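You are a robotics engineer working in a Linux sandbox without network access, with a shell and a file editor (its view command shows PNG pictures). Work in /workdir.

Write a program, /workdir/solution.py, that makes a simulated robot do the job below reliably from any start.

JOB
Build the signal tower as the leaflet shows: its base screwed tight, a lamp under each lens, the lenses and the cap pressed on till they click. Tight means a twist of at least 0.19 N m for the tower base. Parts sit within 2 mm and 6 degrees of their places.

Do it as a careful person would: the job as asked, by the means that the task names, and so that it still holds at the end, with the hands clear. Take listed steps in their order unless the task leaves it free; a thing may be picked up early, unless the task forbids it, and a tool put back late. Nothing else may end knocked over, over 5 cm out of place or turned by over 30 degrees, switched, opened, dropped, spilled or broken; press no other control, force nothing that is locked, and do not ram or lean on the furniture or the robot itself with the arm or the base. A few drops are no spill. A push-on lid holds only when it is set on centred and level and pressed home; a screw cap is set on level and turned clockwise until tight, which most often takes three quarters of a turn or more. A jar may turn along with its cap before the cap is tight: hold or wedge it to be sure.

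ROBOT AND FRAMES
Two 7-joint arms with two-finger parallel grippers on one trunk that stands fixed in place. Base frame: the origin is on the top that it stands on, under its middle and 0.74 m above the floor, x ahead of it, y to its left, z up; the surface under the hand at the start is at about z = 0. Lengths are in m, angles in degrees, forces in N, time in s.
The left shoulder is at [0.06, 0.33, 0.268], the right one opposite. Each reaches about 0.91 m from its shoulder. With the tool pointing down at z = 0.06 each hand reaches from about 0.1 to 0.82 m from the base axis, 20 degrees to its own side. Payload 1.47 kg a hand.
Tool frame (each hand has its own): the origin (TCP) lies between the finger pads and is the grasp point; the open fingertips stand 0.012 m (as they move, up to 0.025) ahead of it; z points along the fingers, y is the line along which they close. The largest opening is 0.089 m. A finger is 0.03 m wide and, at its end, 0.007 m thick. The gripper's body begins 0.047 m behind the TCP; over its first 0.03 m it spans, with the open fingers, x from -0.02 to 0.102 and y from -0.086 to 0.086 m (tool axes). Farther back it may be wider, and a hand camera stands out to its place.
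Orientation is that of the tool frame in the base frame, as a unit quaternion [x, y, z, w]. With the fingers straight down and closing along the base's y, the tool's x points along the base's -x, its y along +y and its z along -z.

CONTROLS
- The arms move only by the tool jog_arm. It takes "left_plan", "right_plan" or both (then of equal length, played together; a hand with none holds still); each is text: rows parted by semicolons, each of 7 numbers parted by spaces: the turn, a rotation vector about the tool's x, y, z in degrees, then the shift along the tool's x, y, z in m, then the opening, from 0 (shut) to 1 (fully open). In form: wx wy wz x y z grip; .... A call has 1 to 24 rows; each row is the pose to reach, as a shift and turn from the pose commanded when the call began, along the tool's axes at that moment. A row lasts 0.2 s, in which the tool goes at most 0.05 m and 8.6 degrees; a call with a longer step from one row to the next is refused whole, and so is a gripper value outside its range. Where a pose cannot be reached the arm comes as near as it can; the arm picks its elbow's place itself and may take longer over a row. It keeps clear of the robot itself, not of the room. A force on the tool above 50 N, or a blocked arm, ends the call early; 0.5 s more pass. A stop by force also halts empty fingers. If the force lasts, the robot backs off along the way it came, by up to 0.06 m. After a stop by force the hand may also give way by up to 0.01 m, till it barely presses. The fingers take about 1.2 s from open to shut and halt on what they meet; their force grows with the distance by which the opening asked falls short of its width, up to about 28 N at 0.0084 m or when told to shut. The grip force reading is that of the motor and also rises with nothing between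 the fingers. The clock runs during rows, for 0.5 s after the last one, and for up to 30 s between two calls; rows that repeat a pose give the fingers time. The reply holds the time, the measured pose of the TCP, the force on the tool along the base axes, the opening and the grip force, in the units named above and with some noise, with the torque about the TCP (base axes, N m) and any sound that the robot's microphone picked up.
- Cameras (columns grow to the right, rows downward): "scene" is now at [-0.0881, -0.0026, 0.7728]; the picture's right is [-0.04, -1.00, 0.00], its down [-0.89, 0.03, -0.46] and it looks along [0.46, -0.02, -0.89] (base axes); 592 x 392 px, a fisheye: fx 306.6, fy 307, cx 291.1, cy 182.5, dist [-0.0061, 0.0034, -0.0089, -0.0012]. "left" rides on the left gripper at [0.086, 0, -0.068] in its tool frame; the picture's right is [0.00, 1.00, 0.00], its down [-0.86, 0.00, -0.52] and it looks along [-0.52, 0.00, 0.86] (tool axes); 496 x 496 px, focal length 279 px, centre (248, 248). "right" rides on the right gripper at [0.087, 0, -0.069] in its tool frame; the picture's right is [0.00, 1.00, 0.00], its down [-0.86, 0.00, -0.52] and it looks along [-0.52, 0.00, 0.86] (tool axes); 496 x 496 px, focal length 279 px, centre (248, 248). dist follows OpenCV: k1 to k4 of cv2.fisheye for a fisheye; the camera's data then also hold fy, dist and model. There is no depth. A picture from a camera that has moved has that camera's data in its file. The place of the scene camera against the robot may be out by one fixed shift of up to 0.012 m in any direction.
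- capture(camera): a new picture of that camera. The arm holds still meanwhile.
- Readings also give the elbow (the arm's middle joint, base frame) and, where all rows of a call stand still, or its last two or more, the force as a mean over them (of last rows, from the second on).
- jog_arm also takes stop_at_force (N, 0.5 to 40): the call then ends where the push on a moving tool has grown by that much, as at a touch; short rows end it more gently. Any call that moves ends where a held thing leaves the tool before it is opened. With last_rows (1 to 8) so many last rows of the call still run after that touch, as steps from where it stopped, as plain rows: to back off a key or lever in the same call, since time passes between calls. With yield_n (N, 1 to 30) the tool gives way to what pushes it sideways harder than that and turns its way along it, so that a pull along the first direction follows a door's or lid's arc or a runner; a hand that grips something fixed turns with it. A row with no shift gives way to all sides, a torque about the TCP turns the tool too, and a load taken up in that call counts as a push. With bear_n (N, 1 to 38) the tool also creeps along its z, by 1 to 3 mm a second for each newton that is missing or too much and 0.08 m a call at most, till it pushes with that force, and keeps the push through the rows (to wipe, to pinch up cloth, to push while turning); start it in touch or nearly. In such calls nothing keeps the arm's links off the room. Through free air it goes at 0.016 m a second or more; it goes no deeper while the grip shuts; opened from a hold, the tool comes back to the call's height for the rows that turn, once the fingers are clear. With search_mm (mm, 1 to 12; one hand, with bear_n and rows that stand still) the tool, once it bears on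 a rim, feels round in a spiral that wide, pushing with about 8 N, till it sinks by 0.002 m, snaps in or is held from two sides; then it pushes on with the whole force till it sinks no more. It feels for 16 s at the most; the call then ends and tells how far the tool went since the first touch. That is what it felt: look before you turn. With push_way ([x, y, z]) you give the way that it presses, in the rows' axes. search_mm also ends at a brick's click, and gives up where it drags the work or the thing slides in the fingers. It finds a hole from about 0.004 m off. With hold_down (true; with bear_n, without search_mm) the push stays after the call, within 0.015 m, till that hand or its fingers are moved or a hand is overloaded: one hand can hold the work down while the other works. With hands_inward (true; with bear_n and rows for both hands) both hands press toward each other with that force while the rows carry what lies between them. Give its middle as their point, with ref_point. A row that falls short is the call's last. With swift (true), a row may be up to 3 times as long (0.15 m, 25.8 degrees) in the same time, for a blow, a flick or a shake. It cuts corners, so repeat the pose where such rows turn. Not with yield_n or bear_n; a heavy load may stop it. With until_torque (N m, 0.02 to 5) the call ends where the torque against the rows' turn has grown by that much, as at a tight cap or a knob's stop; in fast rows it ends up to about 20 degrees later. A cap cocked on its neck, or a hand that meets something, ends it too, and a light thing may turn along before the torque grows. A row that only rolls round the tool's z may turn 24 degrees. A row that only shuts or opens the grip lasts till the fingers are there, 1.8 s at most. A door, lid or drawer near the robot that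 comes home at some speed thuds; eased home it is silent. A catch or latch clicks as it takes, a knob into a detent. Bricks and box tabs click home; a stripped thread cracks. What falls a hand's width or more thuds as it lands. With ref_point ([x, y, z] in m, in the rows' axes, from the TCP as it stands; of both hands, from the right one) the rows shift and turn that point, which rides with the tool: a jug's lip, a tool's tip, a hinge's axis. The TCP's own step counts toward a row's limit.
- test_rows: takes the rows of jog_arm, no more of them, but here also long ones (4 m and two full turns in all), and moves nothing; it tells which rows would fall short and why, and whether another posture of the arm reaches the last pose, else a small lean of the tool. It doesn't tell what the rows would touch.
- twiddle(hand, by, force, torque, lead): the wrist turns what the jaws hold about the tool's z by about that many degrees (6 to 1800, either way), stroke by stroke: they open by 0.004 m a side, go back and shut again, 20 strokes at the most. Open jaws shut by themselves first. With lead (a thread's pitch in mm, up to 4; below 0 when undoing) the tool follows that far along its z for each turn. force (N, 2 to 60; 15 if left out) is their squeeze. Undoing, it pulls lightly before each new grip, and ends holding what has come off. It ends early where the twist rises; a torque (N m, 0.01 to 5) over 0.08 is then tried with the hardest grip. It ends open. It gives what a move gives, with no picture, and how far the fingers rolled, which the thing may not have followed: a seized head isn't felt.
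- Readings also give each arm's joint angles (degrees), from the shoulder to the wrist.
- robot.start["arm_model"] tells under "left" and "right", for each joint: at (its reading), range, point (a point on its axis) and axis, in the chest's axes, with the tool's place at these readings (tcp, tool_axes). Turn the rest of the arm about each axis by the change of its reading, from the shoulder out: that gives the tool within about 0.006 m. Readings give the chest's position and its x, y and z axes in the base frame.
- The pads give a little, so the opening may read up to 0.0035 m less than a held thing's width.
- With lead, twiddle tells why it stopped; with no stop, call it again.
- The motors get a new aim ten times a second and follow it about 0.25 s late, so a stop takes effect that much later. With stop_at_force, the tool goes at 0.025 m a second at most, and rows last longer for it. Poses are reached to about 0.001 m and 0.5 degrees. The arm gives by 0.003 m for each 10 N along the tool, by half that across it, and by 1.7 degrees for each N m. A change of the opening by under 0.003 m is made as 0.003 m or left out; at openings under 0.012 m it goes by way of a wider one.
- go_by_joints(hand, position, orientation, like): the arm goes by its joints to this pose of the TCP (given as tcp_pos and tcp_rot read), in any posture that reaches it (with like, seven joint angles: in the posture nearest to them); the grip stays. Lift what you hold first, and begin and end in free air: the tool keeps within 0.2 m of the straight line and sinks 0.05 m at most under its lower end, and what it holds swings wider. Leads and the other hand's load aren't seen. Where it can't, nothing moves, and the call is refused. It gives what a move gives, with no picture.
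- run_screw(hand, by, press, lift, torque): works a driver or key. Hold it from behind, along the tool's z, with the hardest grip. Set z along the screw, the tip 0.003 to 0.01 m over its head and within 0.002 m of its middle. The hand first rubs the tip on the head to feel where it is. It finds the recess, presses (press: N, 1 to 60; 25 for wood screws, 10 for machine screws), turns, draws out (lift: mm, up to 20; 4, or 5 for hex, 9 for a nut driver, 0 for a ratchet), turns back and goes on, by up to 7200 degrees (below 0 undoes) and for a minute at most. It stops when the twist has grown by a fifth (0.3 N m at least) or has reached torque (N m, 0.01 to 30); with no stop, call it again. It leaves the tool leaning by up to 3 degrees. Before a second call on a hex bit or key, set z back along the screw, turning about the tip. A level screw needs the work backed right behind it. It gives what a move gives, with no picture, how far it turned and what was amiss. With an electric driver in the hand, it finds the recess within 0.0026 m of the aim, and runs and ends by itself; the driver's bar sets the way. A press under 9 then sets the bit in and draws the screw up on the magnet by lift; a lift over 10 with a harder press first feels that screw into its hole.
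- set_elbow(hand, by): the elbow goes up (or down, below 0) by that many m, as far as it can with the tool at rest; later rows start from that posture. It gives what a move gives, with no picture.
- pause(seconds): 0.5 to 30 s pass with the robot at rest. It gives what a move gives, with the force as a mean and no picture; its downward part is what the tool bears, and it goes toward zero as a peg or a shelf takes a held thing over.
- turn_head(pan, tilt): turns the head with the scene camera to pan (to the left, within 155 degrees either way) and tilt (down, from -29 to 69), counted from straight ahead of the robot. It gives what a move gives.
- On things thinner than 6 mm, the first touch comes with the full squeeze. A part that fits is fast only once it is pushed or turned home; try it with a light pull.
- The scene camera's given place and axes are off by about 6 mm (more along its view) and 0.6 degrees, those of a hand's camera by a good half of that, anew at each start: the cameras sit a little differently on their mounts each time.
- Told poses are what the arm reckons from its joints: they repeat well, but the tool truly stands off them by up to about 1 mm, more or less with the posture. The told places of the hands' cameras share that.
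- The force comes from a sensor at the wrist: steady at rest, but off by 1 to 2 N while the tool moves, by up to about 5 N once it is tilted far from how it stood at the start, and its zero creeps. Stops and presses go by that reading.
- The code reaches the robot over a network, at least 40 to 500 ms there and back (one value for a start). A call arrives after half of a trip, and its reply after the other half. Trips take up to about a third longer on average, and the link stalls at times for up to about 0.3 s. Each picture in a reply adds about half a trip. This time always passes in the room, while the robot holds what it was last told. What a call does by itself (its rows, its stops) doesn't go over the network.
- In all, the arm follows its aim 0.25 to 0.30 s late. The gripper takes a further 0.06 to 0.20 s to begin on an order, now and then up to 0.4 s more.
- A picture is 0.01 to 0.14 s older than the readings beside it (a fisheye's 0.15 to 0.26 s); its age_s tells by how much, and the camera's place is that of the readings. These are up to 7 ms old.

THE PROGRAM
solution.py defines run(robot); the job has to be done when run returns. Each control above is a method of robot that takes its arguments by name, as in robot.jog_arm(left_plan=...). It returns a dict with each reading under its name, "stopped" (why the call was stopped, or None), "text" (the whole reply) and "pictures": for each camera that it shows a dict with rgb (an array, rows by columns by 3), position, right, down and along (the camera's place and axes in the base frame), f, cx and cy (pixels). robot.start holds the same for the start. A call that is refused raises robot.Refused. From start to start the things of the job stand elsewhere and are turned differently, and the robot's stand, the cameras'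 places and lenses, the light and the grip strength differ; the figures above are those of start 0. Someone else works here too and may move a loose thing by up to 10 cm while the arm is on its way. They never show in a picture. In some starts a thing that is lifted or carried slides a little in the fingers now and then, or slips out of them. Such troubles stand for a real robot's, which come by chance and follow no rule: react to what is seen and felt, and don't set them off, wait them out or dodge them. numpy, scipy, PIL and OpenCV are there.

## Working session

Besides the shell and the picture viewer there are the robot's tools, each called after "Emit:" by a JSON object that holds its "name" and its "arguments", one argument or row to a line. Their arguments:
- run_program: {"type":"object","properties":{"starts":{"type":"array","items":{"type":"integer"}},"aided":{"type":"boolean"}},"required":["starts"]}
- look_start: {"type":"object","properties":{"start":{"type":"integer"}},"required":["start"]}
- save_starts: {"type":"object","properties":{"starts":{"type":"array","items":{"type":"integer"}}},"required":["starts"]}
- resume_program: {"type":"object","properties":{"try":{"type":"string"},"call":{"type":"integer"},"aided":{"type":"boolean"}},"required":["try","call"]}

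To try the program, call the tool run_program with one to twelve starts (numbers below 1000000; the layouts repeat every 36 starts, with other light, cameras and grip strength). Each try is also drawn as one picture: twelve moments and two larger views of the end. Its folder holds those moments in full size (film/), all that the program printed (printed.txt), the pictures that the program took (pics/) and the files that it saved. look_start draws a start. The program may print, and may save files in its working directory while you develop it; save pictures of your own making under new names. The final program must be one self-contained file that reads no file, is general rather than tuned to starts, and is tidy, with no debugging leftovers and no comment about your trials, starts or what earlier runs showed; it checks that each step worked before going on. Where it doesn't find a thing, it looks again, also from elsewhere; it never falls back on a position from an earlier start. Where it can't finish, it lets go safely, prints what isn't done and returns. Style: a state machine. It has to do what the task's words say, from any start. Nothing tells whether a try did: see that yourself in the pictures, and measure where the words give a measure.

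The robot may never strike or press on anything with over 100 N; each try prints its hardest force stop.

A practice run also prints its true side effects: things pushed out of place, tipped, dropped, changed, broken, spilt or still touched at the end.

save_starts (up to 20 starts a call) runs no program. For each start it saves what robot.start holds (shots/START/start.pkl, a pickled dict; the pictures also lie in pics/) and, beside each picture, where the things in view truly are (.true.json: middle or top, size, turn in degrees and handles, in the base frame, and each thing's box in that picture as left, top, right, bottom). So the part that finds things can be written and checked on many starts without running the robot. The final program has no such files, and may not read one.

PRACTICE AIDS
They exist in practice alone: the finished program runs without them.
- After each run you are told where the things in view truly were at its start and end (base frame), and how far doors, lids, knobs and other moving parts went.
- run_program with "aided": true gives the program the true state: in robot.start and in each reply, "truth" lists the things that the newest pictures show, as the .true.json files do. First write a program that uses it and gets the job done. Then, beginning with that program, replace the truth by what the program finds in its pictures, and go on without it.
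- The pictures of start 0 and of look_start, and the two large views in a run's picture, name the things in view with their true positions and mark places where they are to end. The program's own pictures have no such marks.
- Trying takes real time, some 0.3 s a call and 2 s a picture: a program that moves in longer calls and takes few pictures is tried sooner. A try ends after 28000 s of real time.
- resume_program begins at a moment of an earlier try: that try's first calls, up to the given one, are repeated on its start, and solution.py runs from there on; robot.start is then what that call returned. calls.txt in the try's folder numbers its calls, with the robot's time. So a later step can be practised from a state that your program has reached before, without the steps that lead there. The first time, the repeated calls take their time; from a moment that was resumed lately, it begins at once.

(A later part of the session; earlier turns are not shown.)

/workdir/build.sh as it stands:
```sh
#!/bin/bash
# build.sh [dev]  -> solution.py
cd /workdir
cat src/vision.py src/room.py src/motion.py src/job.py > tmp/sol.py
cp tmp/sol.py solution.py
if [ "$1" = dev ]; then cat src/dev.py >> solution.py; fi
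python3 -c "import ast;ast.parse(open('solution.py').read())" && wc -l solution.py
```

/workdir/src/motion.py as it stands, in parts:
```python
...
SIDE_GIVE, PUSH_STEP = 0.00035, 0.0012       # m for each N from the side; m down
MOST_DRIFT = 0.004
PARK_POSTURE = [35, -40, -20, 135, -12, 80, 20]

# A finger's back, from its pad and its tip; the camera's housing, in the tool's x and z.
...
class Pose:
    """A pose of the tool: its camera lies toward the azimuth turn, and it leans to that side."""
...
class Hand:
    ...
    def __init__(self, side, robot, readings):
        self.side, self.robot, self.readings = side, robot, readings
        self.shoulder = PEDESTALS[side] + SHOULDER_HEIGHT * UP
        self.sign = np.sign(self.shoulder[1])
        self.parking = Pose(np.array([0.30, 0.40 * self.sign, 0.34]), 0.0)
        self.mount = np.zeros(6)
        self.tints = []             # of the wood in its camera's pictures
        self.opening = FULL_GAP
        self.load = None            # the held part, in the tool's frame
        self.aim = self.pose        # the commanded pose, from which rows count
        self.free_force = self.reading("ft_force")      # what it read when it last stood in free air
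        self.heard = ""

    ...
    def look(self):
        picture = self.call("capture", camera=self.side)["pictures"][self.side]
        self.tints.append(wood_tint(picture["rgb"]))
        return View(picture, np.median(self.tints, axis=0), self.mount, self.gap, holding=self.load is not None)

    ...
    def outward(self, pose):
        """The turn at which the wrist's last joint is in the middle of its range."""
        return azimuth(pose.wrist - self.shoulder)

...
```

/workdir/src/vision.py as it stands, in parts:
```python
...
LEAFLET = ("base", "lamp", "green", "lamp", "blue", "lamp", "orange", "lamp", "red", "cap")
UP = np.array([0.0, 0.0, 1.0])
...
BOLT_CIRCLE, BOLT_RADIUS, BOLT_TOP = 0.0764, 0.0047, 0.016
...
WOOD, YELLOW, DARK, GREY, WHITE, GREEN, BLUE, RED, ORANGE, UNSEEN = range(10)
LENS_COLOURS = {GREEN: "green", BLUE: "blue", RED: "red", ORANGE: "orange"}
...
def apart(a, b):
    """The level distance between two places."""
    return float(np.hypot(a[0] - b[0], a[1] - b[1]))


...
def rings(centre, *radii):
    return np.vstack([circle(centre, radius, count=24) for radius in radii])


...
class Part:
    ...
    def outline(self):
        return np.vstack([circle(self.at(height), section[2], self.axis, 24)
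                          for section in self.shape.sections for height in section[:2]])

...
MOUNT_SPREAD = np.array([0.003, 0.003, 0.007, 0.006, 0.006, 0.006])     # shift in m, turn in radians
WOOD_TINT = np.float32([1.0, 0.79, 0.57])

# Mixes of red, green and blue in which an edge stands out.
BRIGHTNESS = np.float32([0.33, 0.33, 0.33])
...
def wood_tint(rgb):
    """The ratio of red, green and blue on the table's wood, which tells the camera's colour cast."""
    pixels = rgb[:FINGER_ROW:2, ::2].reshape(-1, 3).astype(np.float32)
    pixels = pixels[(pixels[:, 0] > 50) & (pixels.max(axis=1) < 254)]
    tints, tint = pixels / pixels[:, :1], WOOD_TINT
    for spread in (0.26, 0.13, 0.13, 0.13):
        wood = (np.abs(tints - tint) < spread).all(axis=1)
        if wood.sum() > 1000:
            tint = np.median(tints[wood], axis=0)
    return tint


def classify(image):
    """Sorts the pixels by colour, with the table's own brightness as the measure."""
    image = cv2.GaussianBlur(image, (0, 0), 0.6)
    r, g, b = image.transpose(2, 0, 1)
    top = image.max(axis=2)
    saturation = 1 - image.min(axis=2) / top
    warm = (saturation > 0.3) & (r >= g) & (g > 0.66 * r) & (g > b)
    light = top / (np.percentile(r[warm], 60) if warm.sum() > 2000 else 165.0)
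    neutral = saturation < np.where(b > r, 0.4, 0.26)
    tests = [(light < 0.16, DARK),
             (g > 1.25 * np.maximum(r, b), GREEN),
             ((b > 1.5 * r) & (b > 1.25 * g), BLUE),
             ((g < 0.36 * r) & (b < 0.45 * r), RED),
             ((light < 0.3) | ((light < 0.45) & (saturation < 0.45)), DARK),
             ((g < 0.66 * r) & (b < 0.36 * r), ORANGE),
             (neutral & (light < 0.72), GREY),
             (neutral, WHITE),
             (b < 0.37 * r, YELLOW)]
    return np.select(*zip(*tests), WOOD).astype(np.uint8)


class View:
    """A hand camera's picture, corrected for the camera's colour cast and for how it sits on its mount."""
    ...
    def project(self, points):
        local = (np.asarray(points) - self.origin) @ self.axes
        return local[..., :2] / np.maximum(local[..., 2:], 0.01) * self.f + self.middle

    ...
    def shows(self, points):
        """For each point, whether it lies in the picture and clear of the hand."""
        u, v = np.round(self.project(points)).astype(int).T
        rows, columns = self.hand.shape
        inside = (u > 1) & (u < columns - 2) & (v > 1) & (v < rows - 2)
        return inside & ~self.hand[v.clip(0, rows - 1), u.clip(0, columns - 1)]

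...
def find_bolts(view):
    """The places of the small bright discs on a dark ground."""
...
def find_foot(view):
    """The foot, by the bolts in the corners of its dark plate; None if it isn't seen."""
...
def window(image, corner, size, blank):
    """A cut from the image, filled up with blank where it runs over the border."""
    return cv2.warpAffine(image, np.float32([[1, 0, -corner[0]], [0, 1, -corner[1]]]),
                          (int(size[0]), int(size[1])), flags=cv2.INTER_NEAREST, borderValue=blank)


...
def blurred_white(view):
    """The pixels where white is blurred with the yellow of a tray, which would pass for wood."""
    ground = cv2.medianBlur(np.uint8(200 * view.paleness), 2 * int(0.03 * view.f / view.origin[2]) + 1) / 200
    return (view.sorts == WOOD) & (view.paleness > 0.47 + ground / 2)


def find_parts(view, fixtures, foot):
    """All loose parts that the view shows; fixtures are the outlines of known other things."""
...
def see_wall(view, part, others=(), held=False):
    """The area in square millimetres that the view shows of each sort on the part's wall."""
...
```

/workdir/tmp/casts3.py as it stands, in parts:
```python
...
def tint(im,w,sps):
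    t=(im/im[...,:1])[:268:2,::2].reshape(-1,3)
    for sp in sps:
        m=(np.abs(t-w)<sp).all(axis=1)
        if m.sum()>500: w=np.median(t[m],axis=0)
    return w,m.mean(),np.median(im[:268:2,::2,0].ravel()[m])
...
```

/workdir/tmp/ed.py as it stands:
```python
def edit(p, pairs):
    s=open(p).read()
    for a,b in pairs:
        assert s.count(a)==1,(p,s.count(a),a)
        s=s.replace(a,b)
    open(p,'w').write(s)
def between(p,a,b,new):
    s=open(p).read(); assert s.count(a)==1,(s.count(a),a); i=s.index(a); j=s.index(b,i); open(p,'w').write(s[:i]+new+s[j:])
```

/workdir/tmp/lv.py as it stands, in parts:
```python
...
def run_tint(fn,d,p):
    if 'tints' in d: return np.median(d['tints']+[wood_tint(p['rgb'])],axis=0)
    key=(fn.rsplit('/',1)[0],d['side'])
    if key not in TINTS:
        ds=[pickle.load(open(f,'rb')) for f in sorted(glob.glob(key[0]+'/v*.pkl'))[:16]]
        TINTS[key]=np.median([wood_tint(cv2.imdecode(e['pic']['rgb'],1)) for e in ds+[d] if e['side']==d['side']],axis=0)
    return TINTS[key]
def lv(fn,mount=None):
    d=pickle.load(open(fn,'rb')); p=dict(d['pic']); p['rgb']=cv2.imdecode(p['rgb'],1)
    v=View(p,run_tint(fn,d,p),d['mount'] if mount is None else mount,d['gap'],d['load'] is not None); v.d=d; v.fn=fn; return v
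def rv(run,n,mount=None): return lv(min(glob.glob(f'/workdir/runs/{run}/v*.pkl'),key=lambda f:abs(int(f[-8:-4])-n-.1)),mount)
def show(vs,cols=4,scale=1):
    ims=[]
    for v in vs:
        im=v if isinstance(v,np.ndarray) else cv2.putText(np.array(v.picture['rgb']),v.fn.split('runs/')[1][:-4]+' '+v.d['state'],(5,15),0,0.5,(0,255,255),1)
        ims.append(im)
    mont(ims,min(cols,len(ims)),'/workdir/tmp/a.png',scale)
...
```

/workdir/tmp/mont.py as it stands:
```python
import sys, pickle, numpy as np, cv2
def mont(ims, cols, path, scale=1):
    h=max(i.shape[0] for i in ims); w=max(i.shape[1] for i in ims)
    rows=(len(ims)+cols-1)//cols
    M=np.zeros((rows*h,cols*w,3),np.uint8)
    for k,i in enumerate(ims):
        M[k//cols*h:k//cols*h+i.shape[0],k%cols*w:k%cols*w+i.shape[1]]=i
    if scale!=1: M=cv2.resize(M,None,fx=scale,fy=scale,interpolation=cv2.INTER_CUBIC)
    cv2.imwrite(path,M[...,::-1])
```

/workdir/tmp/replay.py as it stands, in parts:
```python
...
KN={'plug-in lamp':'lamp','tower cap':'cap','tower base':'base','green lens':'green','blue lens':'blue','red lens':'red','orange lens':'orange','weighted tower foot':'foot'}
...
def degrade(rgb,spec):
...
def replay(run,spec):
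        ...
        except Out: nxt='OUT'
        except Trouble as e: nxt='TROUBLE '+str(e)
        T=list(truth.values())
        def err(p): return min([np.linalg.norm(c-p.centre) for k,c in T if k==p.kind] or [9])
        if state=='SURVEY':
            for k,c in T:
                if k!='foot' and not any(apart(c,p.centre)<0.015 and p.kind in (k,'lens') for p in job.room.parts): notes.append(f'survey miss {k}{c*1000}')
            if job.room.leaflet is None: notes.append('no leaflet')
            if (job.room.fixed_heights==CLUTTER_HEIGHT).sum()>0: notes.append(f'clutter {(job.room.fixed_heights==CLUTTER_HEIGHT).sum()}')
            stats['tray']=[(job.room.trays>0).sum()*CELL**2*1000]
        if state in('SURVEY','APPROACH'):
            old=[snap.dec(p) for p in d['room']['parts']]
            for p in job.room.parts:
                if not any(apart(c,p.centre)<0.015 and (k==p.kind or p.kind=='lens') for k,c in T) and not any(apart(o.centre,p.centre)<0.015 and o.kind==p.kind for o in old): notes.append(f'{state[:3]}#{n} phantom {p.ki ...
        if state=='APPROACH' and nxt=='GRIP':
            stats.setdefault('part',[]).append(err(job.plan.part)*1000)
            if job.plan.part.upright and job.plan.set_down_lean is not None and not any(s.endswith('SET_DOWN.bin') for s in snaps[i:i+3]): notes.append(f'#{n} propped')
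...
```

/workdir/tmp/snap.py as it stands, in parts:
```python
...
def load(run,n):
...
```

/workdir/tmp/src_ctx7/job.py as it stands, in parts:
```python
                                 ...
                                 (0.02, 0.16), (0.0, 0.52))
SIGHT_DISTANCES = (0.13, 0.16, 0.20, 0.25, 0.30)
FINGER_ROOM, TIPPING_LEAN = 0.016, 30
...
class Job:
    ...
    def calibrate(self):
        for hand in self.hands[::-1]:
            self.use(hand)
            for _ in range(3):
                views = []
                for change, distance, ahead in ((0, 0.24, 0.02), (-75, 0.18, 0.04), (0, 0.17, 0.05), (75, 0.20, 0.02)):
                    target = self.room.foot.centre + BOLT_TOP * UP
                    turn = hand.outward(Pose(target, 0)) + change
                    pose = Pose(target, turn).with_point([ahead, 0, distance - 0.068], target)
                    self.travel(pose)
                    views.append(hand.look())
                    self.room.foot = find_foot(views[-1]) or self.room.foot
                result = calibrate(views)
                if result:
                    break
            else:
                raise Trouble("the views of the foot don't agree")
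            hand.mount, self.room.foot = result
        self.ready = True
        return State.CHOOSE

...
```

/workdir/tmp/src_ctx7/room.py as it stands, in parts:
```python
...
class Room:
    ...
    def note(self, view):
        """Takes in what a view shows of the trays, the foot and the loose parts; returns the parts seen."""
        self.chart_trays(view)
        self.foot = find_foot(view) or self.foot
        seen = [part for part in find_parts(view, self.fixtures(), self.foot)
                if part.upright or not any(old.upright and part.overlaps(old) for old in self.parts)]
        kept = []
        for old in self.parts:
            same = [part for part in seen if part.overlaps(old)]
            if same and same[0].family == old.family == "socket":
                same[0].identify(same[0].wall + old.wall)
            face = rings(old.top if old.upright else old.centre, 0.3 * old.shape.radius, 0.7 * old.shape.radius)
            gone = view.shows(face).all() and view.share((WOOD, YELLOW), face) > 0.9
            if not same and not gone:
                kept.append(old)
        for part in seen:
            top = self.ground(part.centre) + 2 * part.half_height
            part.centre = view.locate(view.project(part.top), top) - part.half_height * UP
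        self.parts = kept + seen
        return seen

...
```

```bash
cd /workdir && for s in 85 88 92 94; do echo $s; grep -m1 "   parts" runs/048_start$s/log.txt | tr -d "' "; done; cd tmp; export OMP_NUM_THREADS=1; cat > t95.py <<'E'
from lv import *
import snap
ims=[]
for run,ns,pt in (('048_start85',(6,8,10,12,15,17,19,21),[.198,.051,.016]),('048_start92',(6,8,10,12,15,17,19,21),[.272,.004,.016]),('048_start88',(6,8,10,12),[.466,.13,.009]),('048_start88',(167,),[.215,-.101,.01]),('048_start88',(315,),[.081,-.207,.009]),('048_start89',(46,),[.149,.382,.009]),('048_start94',(6,8,10),[.39,.346,.009])):
    for n in ns:
        v=rv(run,n); pt=np.array(pt)
        if not v.shows(pt[None])[0]: continue
        foot=find_foot(v)
        ps=[p for p in find_parts(v,[],foot) if apart(p.centre,pt)<0.02]
        if not ps: continue
        im=np.clip(v.rgb,0,255).astype(np.uint8).copy()
        for p in ps: cv2.polylines(im,[cv2.convexHull(np.int32(v.project(p.outline())))],True,(255,0,255),1)
        u,w=np.int32(v.project(pt)); c=window(im,(u-80,w-80),(160,160),0)
        ims.append(cv2.putText(cv2.resize(c,None,fx=2,fy=2),f'{run[9:]}:{n} q{ps[0].quality:.2f}',(5,15),0,0.6,(0,255,255),2))
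show(ims,5)
E
python3 t95.py
```

```text
85
parts[(lamp,[198,51,16],U,0.92),(base,[165,302,24],U,0.95),(cap,[315,256,14],U,0.97),(lamp,[253,216,20],U,0.98),(lamp,[252,289,20],U,0.98),(lamp,[206,237,20],U,0.98),(lamp,[275,357,16],U,0.95),(green,[359,-157,22],U,0.95),(red,[203,-211,26],U,0.91),(orange,[285,-127,26],U,0.91),(blue,[197,-138,26],U,0.87)]
88
parts[(lamp,[466,192,9],L84,0.8),(lamp,[466,122,9],L80,0.71),(base,[219,257,24],U,0.96),(cap,[303,235,14],U,0.97),(lamp,[253,164,20],U,0.98),(lamp,[408,243,20],U,0.98),(lamp,[421,205,20],U,0.98),(lamp,[424,172,20],U,0.98),(blue,[253,-183,26],U,0.97),(red,[253,-266,26],U,0.97),(orange,[337,-182,26],U,0.96),(green,[427,-282,22],U,0.96)]
92
parts[(lamp,[272,4,16],U,0.8),(base,[250,233,24],U,0.98),(cap,[400,224,14],U,0.95),(lamp,[221,155,20],U,0.98),(lamp,[307,204,20],U,0.98),(lamp,[411,300,16],U,0.96),(lamp,[345,314,16],U,0.96),(red,[295,-275,26],U,0.98),(blue,[250,-182,26],U,0.97),(orange,[331,-181,26],U,0.97),(green,[414,-217,22],U,0.95)]
94
parts[(base,[147,215,20],U,0.97),(cap,[337,255,14],U,0.97),(lamp,[398,195,20],U,0.98),(lamp,[273,172,20],U,0.98),(lamp,[351,192,20],U,0.97),(lamp,[389,347,9],L-92,0.91),(green,[310,-276,26],U,0.97),(red,[235,-272,26],U,0.97),(blue,[417,-208,22],U,0.96),(orange,[242,-175,26],U,0.96)]
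```

View /workdir/tmp/a.png

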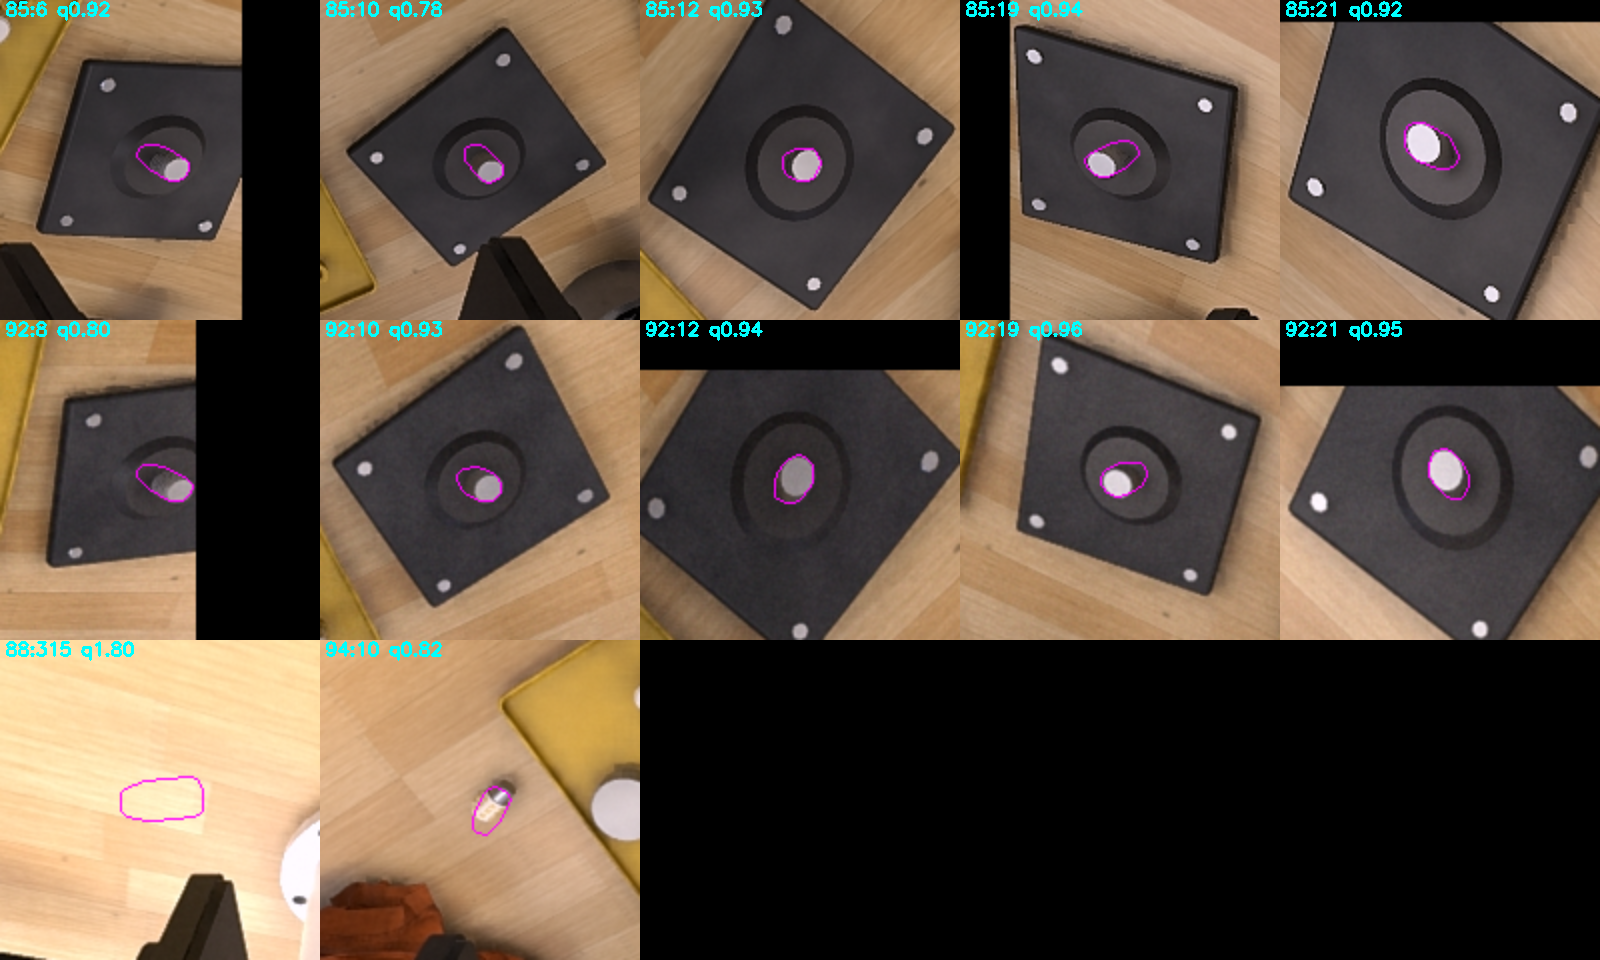

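```bash
cd /workdir && export OMP_NUM_THREADS=1 && cat > tmp/e1.py <<'E'
from ed import *
edit('src/room.py',[('''        self.parts = kept + seen
        return seen''','''        self.parts = [part for part in kept + seen if not (self.foot and apart(part.centre, self.foot.centre) < 0.02)]
        return seen''')])
s=open('tmp/replay.py').read()
s=s.replace(".sum()>0: notes",".sum()>12000: notes"); open('tmp/replay.py','w').write(s)
E
PYTHONPATH=tmp python3 tmp/e1.py && ./build.sh dev && cd tmp && run(){ for d in "$@"; do echo "## $d"; python3 replay.py $d 048_start{86,89,94}; done; }; (run gain:0.8:0.97:1.1 gain:1.1:0.95:0.8 gain:1:0.85:1.15 gain:0.55:0.55:0.55 > r1.txt 2>&1 & run gain:1.4:1.4:1.4 blur:1.2 noise:6 gamma:0.7 > r2.txt 2>&1; wait); cut -c1-420 r1.txt r2.txt
```

```text
1892 solution.py
## gain:0.8:0.97:1.1
start86 tray 72.93 part 1.90 axis 2.17 top 2.39 q -0.89 | INSPECT#218 blue ->OUT (was APPROACH) left 0; INSPECT#293 orange ->OUT (was APPROACH) left 0; APPROACH#329 red ->CHOOSE (was GRIP) left 1; INSPECT#367 red ->OUT (was APPROACH) left 0
start89 tray 72.93 part 2.15 axis 2.08 top 1.87 q -0.97 | 
start94 tray 72.93 part 1.68 axis 1.65 top 1.48 q -0.92 | survey miss lamp[389. 331.   9.]; SUR#4 phantom lamp[390. 346.   9.]L
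## gain:1.1:0.95:0.8
start86 tray 72.93 part 2.08 axis 2.16 top 2.38 q -0.90 | 
start89 tray 72.93 part 2.16 axis 2.08 top 1.86 q -0.97 | 
start94 tray 72.93 part 1.68 axis 1.65 top 1.45 q -0.92 | survey miss lamp[389. 331.   9.]; SUR#4 phantom lamp[387.7 347.5   9. ]L
## gain:1:0.85:1.15
start86 tray 72.93 part 1.99 axis 2.16 top 2.39 q -0.90 | 
start89 tray 72.93 part 2.16 axis 2.08 top 1.86 q -0.97 | APP#44 phantom lamp[149.1 382.2   9. ]L
start94 tray 72.93 part 1.68 axis 1.65 top 1.47 q -0.92 | survey miss lamp[389. 331.   9.]; SUR#4 phantom lamp[390. 346.   9.]L
## gain:0.55:0.55:0.55
start86 tray 72.93 part 1.99 axis 2.15 top 2.38 q -0.90 | 
start89 tray 72.93 part 2.16 axis 2.08 top 1.87 q -0.97 | APP#44 phantom lamp[149.1 382.2   9. ]L
start94 tray 72.93 part 1.68 axis 1.65 top 1.47 q -0.93 | survey miss lamp[389. 331.   9.]; SUR#4 phantom lamp[390. 346.   9.]L
## gain:1.4:1.4:1.4
start86 tray 72.93 part 2.12 axis 2.16 top 2.46 q -0.89 | APP#44 phantom lamp[131.2 342.9   9. ]L; APP#371 phantom lamp[311.5 326.4   9. ]L
start89 tray 72.93 part 2.16 axis 2.07 top 1.89 q -0.97 | SUR#4 phantom lamp[343.7 493.7  16. ]U; SUR#4 phantom cap[115.3 -28.3  25. ]L; SUR#4 phantom cap[178.  85.  25.]L; APP#38 phantom cap[178.8 215.7  25. ]L
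start94 tray 72.93 part 1.69 top 1.53 q -0.90 axis 1.65 | SUR#4 phantom lamp[396.7 352.6   9. ]L; CARRY#46 base ->OUT (was SEAT) left 0; APP#72 phantom lamp[182.  162.3   9. ]L; APP#136 phantom lamp[369.2 313.1   9. ]L; APP#171 phantom cap[ 393.1 -406.3   25. ]L; APP#338 phantom lamp[  81.2 -206.6    9. ]L
## blur:1.2
start86 tray 72.93 part 2.30 axis 2.16 top 2.37 q -0.86 | 
start89 tray 72.93 part 2.31 axis 2.07 top 1.98 q -0.88 | 
start94 tray 72.93 part 1.99 axis 1.65 top 1.61 q -0.85 | survey miss lamp[389. 331.   9.]; SUR#4 phantom cap[145.5 641.6  25. ]L; SUR#4 phantom lamp[389.3 347.2   9. ]L
## noise:6
start86 tray 72.93 part 2.00 axis 2.12 top 2.36 q -0.88 | 
start89 tray 72.93 part 2.17 axis 2.08 top 1.86 q -0.97 | 
start94 tray 72.93 part 1.68 axis 1.64 top 1.50 q -0.93 | survey miss lamp[389. 331.   9.]; SUR#4 phantom lamp[389.3 347.2   9. ]L
## gamma:0.7
start86 tray 72.93 part 2.15 axis 2.18 top 2.42 q -0.89 | APP#183 phantom base[ 251.1 -178.    27.8]U; APPROACH#183 blue ->CHOOSE (was GRIP) left 0
start89 tray 72.93 part 2.16 axis 2.08 top 1.89 q -0.97 | 
start94 tray 72.93 part 2.97 axis 1.64 top 1.46 q -0.90 | SUR#4 phantom lamp[391.  346.9   9. ]L
```

```bash
cd /workdir && export OMP_NUM_THREADS=1 && cat > tmp/e1.py <<'E'
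from ed import *
edit('src/vision.py',[('for spread in (0.26, 0.13, 0.13, 0.13):','for spread in (0.45, 0.2, 0.13, 0.13):')])
edit('src/motion.py',[('''        self.tints.append(wood_tint(picture["rgb"]))
''','''        if picture["position"][2] > WIDE_VIEW or not self.tints:
            self.tints.append(wood_tint(picture["rgb"]))
'''),
('MOST_DRIFT = 0.004\n','MOST_DRIFT = 0.004\nWIDE_VIEW = 0.33            # from this height a camera sees mostly table\n'),
("# of the wood in its camera's pictures","# of the wood in its camera's wide views")])
E
PYTHONPATH=tmp python3 tmp/e1.py && ./build.sh dev && cd tmp && cat > t96.py <<'E'
from lv import *
from replay import KN
import os
res={}
runs=sorted({os.path.dirname(f) for f in glob.glob('/workdir/runs/0[2-4]*/v0006.pkl')})
seen=set()
for run in runs[::-1]:
    s=run.split('start')[-1]
    if s in seen: continue
    fs=sorted(glob.glob(run+'/v*.pkl')); ds=[pickle.load(open(f,'rb')) for f in fs]
    if len(fs)<50: continue
    seen.add(s)
    for i,(f,d) in enumerate(zip(fs,ds)):
        if d['state']=='APPROACH' and ds[i-1]['state']=='APPROACH' and d.get('truth') and 'tower' in d:
            want=LEAFLET[len(d['tower'])]
            if want in('lamp','cap'): continue
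            t=[t for t in d['truth'] if KN.get(t['name'])==want and t['tilt']<5]
            if not t or apart(t[0]['centre'],d['pos'])>0.04: continue
            v=lv(f); w=see_wall(v,Part(want,np.array(t[0]['centre'])))
            own=w[[k for k,n in LENS_COLOURS.items() if n==want]].sum() if want!='base' else w[[DARK,GREY]].sum()
            other=max(w[k] for k,n in LENS_COLOURS.items() if n!=want)
            res.setdefault(want,[]).append((round(own/w[:9].sum(),2),round(other/w[:9].sum(),2),int(w[:9].sum()),run.split('/')[-1],f[-8:-4]))
for k,r in res.items(): print(k,len(r),sorted(r)[:3],max(r,key=lambda x:x[1]),min(x[2] for x in r))
print([round(pickle.load(open(f,'rb'))['pic']['position'][2],2) for f in sorted(glob.glob('/workdir/runs/048_start90/v*.pkl'))])
E
python3 t96.py
```

```text
1894 solution.py
base 71 [(np.float64(0.5), np.float64(0.0), 294, '048_start89', '0046'), (np.float64(0.76), np.float64(0.0), 481, '041_start3', '0042'), (np.float64(0.77), np.float64(0.0), 482, '045_start11', '0248')] (np.float64(0.93), np.float64(0.0), 963, '048_start94', '0042') 294
green 67 [(np.float64(0.86), np.float64(0.0), 385, '037_start66', '0112'), (np.float64(0.92), np.float64(0.0), 379, '045_start15', '0314'), (np.float64(0.92), np.float64(0.0), 455, '045_start16', '0186')] (np.float64(0.99), np.float64(0.0), 406, '048_start94', '0102') 339
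blue 64 [(np.float64(0.52), np.float64(0.0), 365, '034_start32', '0170'), (np.float64(0.55), np.float64(0.0), 379, '035_start50', '0195'), (np.float64(0.56), np.float64(0.0), 375, '036_start54', '0187')] (np.float64(1.0), np.float64(0.0), 384, '048_start94', '0175') 350
orange 64 [(np.float64(0.98), np.float64(0.02), 367, '036_start47', '0249'), (np.float64(0.98), np.float64(0.02), 370, '045_start11', '0537'), (np.float64(0.99), np.float64(0.0), 395, '045_start10', '0417')] (np.float64(0.98), np.float64(0.02), 370, '045_start11', '0537') 342
red 56 [(np.float64(0.9), np.float64(0.08), 606, '048_start84', '0338'), (np.float64(0.93), np.float64(0.06), 387, '048_start90', '0319'), (np.float64(0.94), np.float64(0.05), 611, '048_start94', '0343')] (np.float64(0.9), np.float64(0.08), 606, '048_start84', '0338') 359
[np.float64(0.39), np.float64(0.39), np.float64(0.39), np.float64(0.39), np.float64(0.39), np.float64(0.39), np.float64(0.39), np.float64(0.39), np.float64(0.26), np.float64(0.2), np.float64(0.19), np.float64(0.22), np.float64(0.26), np.float64(0.2), np.float64(0.19), np.float64(0.22), np.float64(0.2), np.float64(0.14), np.float64(0.21), np.float64(0.13), np.float64(0.18), np.float64(0.19), np.float64(0.16), np.float64(0.14), np.float64(0.19), np.float64(0.21), np.float64(0.21), np.float64(0.18), np.float64(0.14), np.float64(0.21), np.float64(0.16), np.float64(0.22), np.float64(0.23), np.float64(0.16), np.float64(0.14), np.float64(0.23), np.float64(0.25), np.float64(0.25), np.float64(0.18), np.float64(0.15), np.float64(0.25), np.float64(0.21), np.float64(0.26), np.float64(0.27), np.float64(0.17), np.float64(0.14), np.float64(0.27), np.float64(0.28), np.float64(0.29), np.float64(0.18), np.float64(0.15), np.float64(0.29), np.float64(0.25), np.float64(0.3), np.float64(0.3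), np.float64(0.17), np.float64(0.14), np.float64(0.3), np.float64(0.32), np.float64(0.33), np.float64(0.18), np.float64(0.15), np.float64(0.33), np.float64(0.29), np.float64(0.34), np.float64(0.34), np.float64(0.16), np.float64(0.12), np.float64(0.34), np.float64(0.32), np.float64(0.35), np.float64(0.36)]
```

```bash
cd /workdir/tmp && export OMP_NUM_THREADS=1 && cat > t95.py <<'E'
from lv import *
from replay import degrade
pal=np.uint8([[200,170,120],[255,255,0],[0,0,0],[128,128,128],[255,255,255],[0,255,0],[0,0,255],[255,0,0],[255,128,0],[255,0,255]])
ims=[]
for run,n,g in (('048_start94',48,1.4),('048_start94',48,1.0),('048_start88',48,1.2),('048_start88',23,1.2)):
    v0=rv(run,n); p=dict(v0.picture); p['rgb']=degrade(p['rgb'],f'gain:{g}:{g}:{g}')
    v=View(p,run_tint(v0.fn,v0.d,v0.picture),v0.d['mount'],v0.d['gap'],v0.d['load'] is not None)
    print(v0.fn,v0.d['state'],len(find_bolts(v)),find_foot(v) is not None)
    ims+=[p['rgb'],pal[v.sorts]]
show(ims,4,0.9)
E
python3 t95.py
```

```text
/workdir/runs/048_start94/v0048.pkl CARRY 3 True
/workdir/runs/048_start94/v0048.pkl CARRY 3 True
/workdir/runs/048_start88/v0048.pkl CARRY 4 True
/workdir/runs/048_start88/v0023.pkl CALIBRATE 4 True
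```

View /workdir/tmp/a.png

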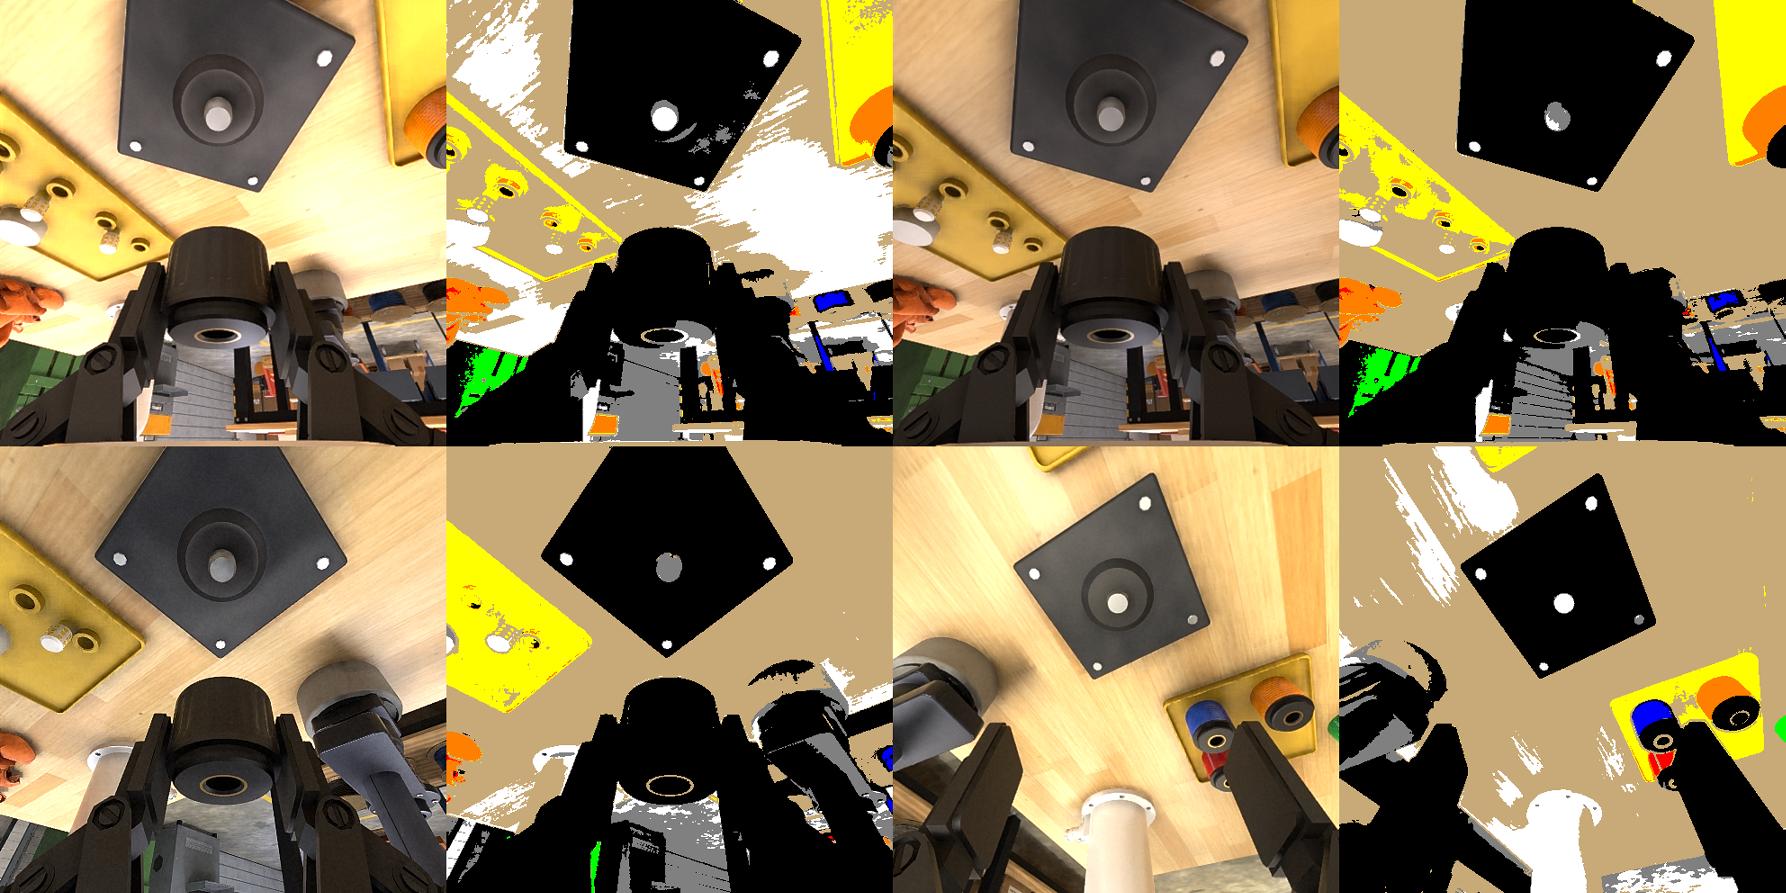

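```bash
cd /workdir && export OMP_NUM_THREADS=1 && cat > tmp/e1.py <<'E'
from ed import *
edit('src/vision.py',[('''    neutral = saturation < np.where(b > r, 0.4, 0.26)
''','''    neutral = saturation < np.select([b > r, r > GLARE], [0.4, 0.1], 0.26)
'''),
('WOOD_TINT = np.float32([1.0, 0.79, 0.57])\n','WOOD_TINT = np.float32([1.0, 0.79, 0.57])\nGLARE = 252                 # from here on red is clipped, and wood looks paler than it is\n'),
('(pixels.max(axis=1) < 254)]','(pixels.max(axis=1) < GLARE)]'),
('return (view.sorts == WOOD) & (view.paleness > 0.47 + ground / 2)','return (view.sorts == WOOD) & (view.paleness > 0.47 + ground / 2) & (view.rgb[..., 0] < GLARE)')])
E
PYTHONPATH=tmp python3 tmp/e1.py && ./build.sh dev && cd tmp && (python3 replay.py gain:1.4:1.4:1.4 048_start{86,89,94,90,85} > r1.txt 2>&1 & (python3 replay.py none 048_start{88,95};  python3 replay.py gain:1.15:1.15:1.15 048_start88; python3 replay.py gain:0.8:0.97:1.1 048_start86; python3 replay.py gain:1.25:1.25:1.25 048_start{94,91} ) > r2.txt 2>&1; wait); cut -c1-420 r1.txt r2.txt
```

```text
1895 solution.py
start86 tray 72.93 part 2.12 axis 2.03 top 2.46 q -0.90 | APP#38 phantom lamp[151.  454.8   9. ]L; APP#44 phantom lamp[130.9 344.4   9. ]L; CARRY#124 green ->OUT (was SEAT) left 0; CARRY#192 blue ->OUT (was SEAT) left 0; CARRY#264 orange ->OUT (was SEAT) left 0
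start89 tray 72.93 part 2.16 axis 2.07 top 1.89 q -0.97 | APP#38 phantom lamp[220.4 204.    9. ]L; APP#44 phantom cap[150.2 352.2  25. ]L
start94 tray 72.93 part 1.88 axis 1.65 top 1.54 q -0.90 | survey miss lamp[389. 331.   9.]; SUR#4 phantom lamp[388.4 346.3   9. ]L; SUR#4 phantom cap[192.1  57.9  25. ]L; APP#38 phantom lamp[150.5 409.7   9. ]L
start90 tray 72.93 part 2.17 axis 1.53 top 1.58 q -0.93 | SUR#4 phantom cap[158.1 631.6  25. ]L; SUR#4 phantom cap[ 87.3 252.6  25. ]L; SUR#4 phantom lamp[273.5 664.8   9. ]L; SUR#4 phantom cap[175.1 168.4  25. ]L; SUR#4 phantom lamp[174.2 212.3   9. ]L
start85 tray 72.93 part 2.30 axis 1.61 top 1.90 q -0.93 | SUR#4 phantom lamp[140.9   8.3  23. ]L
start88 tray 72.93 part 1.84 axis 2.60 top 2.34 q -0.83 | SUR#4 phantom lamp[465.7 192.    9. ]L; SUR#4 phantom lamp[465.7 121.6   9. ]L; SUR#4 phantom lamp[465.8 135.8   9. ]L
start95 tray 72.92 | CALIBRATE#21 base ->OUT (was RECOVER) left 0
start88 tray 72.93 part 1.85 axis 2.57 top 2.35 q -0.82 | SUR#4 phantom lamp[468.1 196.7   9. ]L; SUR#4 phantom lamp[465.8 135.8   9. ]L; APP#313 phantom lamp[  81.3 -207.4    9. ]L
start86 tray 72.93 part 1.99 axis 2.16 top 2.39 q -0.90 | 
start94 tray 72.93 part 1.67 axis 1.65 top 1.52 q -0.90 | SUR#4 phantom orange[288.9 560.8  22. ]L; SUR#4 phantom cap[145.5 641.6  25. ]L; SUR#4 phantom lamp[379.9 346.    9. ]L
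start91 tray 72.93 part 3.46 axis 2.10 top 2.22 q -0.81 | 
```

```bash
cd /workdir/tmp && export OMP_NUM_THREADS=1 && cat > t95.py <<'E'
from lv import *
from replay import degrade,KN
import os
np.set_printoptions(precision=2)
for run in sorted(glob.glob('/workdir/runs/048_start*'))[:-1]:
    out=[]
    for f in sorted(glob.glob(run+'/v*.pkl')):
        d=pickle.load(open(f,'rb'))
        if d['state'] not in('CARRY','INSPECT') : continue
        ts=[t for t in d['truth'] if KN.get(t['name']) in('lamp','cap') and t['centre'][2]>0.06]
        if not ts: continue
        t=max(ts,key=lambda t:t['centre'][2]); n=len(d['tower'])
        if not ((d['state']=='CARRY' and n and d['tower'][-1]=='lamp') or (d['state']=='INSPECT' and LEAFLET[n] in('lamp','cap'))): continue
        v=lv(f); p=Part(KN[t['name']],np.array(t['centre']))
        u,w=np.round(v.project(rings(p.top,0.002,0.004))).astype(int).T
        c=np.median(v.rgb[w,u],axis=0); out.append((c[0],1-c.min()/c.max(),c[2]/c[0]))
    o=np.array(out); print(run[-2:],len(o),'r',o[:,0].min(),o[:,0].max(),'sat',o[:,1].min().round(2),o[:,1].max().round(2),'b/r',o[:,2].min().round(2),o[:,2].max().round(2))
E
python3 t95.py
```

```text
84 14 r 142.0 234.0 sat 0.05 0.11 b/r 0.89 0.96
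85 14 r 123.0 230.0 sat 0.05 0.09 b/r 0.91 0.97
86 14 r 153.0 204.0 sat 0.05 0.1 b/r 0.9 0.98
87 14 r 153.0 220.0 sat 0.06 0.1 b/r 0.9 0.95
88 14 r 157.0 256.0 sat 0.05 0.11 b/r 0.89 1.06
89 14 r 149.5 230.0 sat 0.06 0.11 b/r 0.89 0.95
90 14 r 166.0 236.0 sat 0.05 0.12 b/r 0.88 0.96
91 14 r 180.0 242.0 sat 0.06 0.09 b/r 0.91 0.96
92 14 r 139.0 246.0 sat 0.05 0.09 b/r 0.91 0.98
93 14 r 153.0 255.0 sat 0.06 0.11 b/r 0.89 0.95
94 14 r 170.0 246.0 sat 0.05 0.12 b/r 0.88 0.97
```

```bash
cd /workdir && export OMP_NUM_THREADS=1 && cat > tmp/e1.py <<'E'
from ed import *
edit('src/vision.py',[('[0.4, 0.1], 0.26)','[0.4, 0.18], 0.26)')])
edit('src/job.py',[('''            for _ in range(3):
                views = []
                for change, distance, ahead in ((0, 0.24, 0.02), (-75, 0.18, 0.04), (0, 0.17, 0.05), (75, 0.20, 0.02)):
                    target = self.room.foot.centre + BOLT_TOP * UP
                    turn = hand.outward(Pose(target, 0)) + change
''','''            for twist in (0, 35, -35):
                views = []
                for change, distance, ahead in CALIBRATION_SIGHTS:
                    target = self.room.foot.centre + BOLT_TOP * UP
                    turn = hand.outward(Pose(target, 0)) + change + twist
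'''),
('SIGHT_DISTANCES = (','CALIBRATION_SIGHTS = ((0, 0.24, 0.02), (-75, 0.18, 0.04), (0, 0.17, 0.05), (75, 0.20, 0.02))    # turn, distance, ahead\nSIGHT_DISTANCES = (')])
E
PYTHONPATH=tmp python3 tmp/e1.py && ./build.sh dev
cd tmp && python3 replay.py gain:1.4:1.4:1.4 048_start86
```

```text
1896 solution.py
start86 tray 72.93 part 2.12 axis 2.17 top 2.46 q -0.90 | SUR#4 phantom cap[175.8 135.5  25. ]L; APP#38 phantom cap[228.2 322.4  10. ]L; APP#44 phantom lamp[130.9 344.4   9. ]L
```

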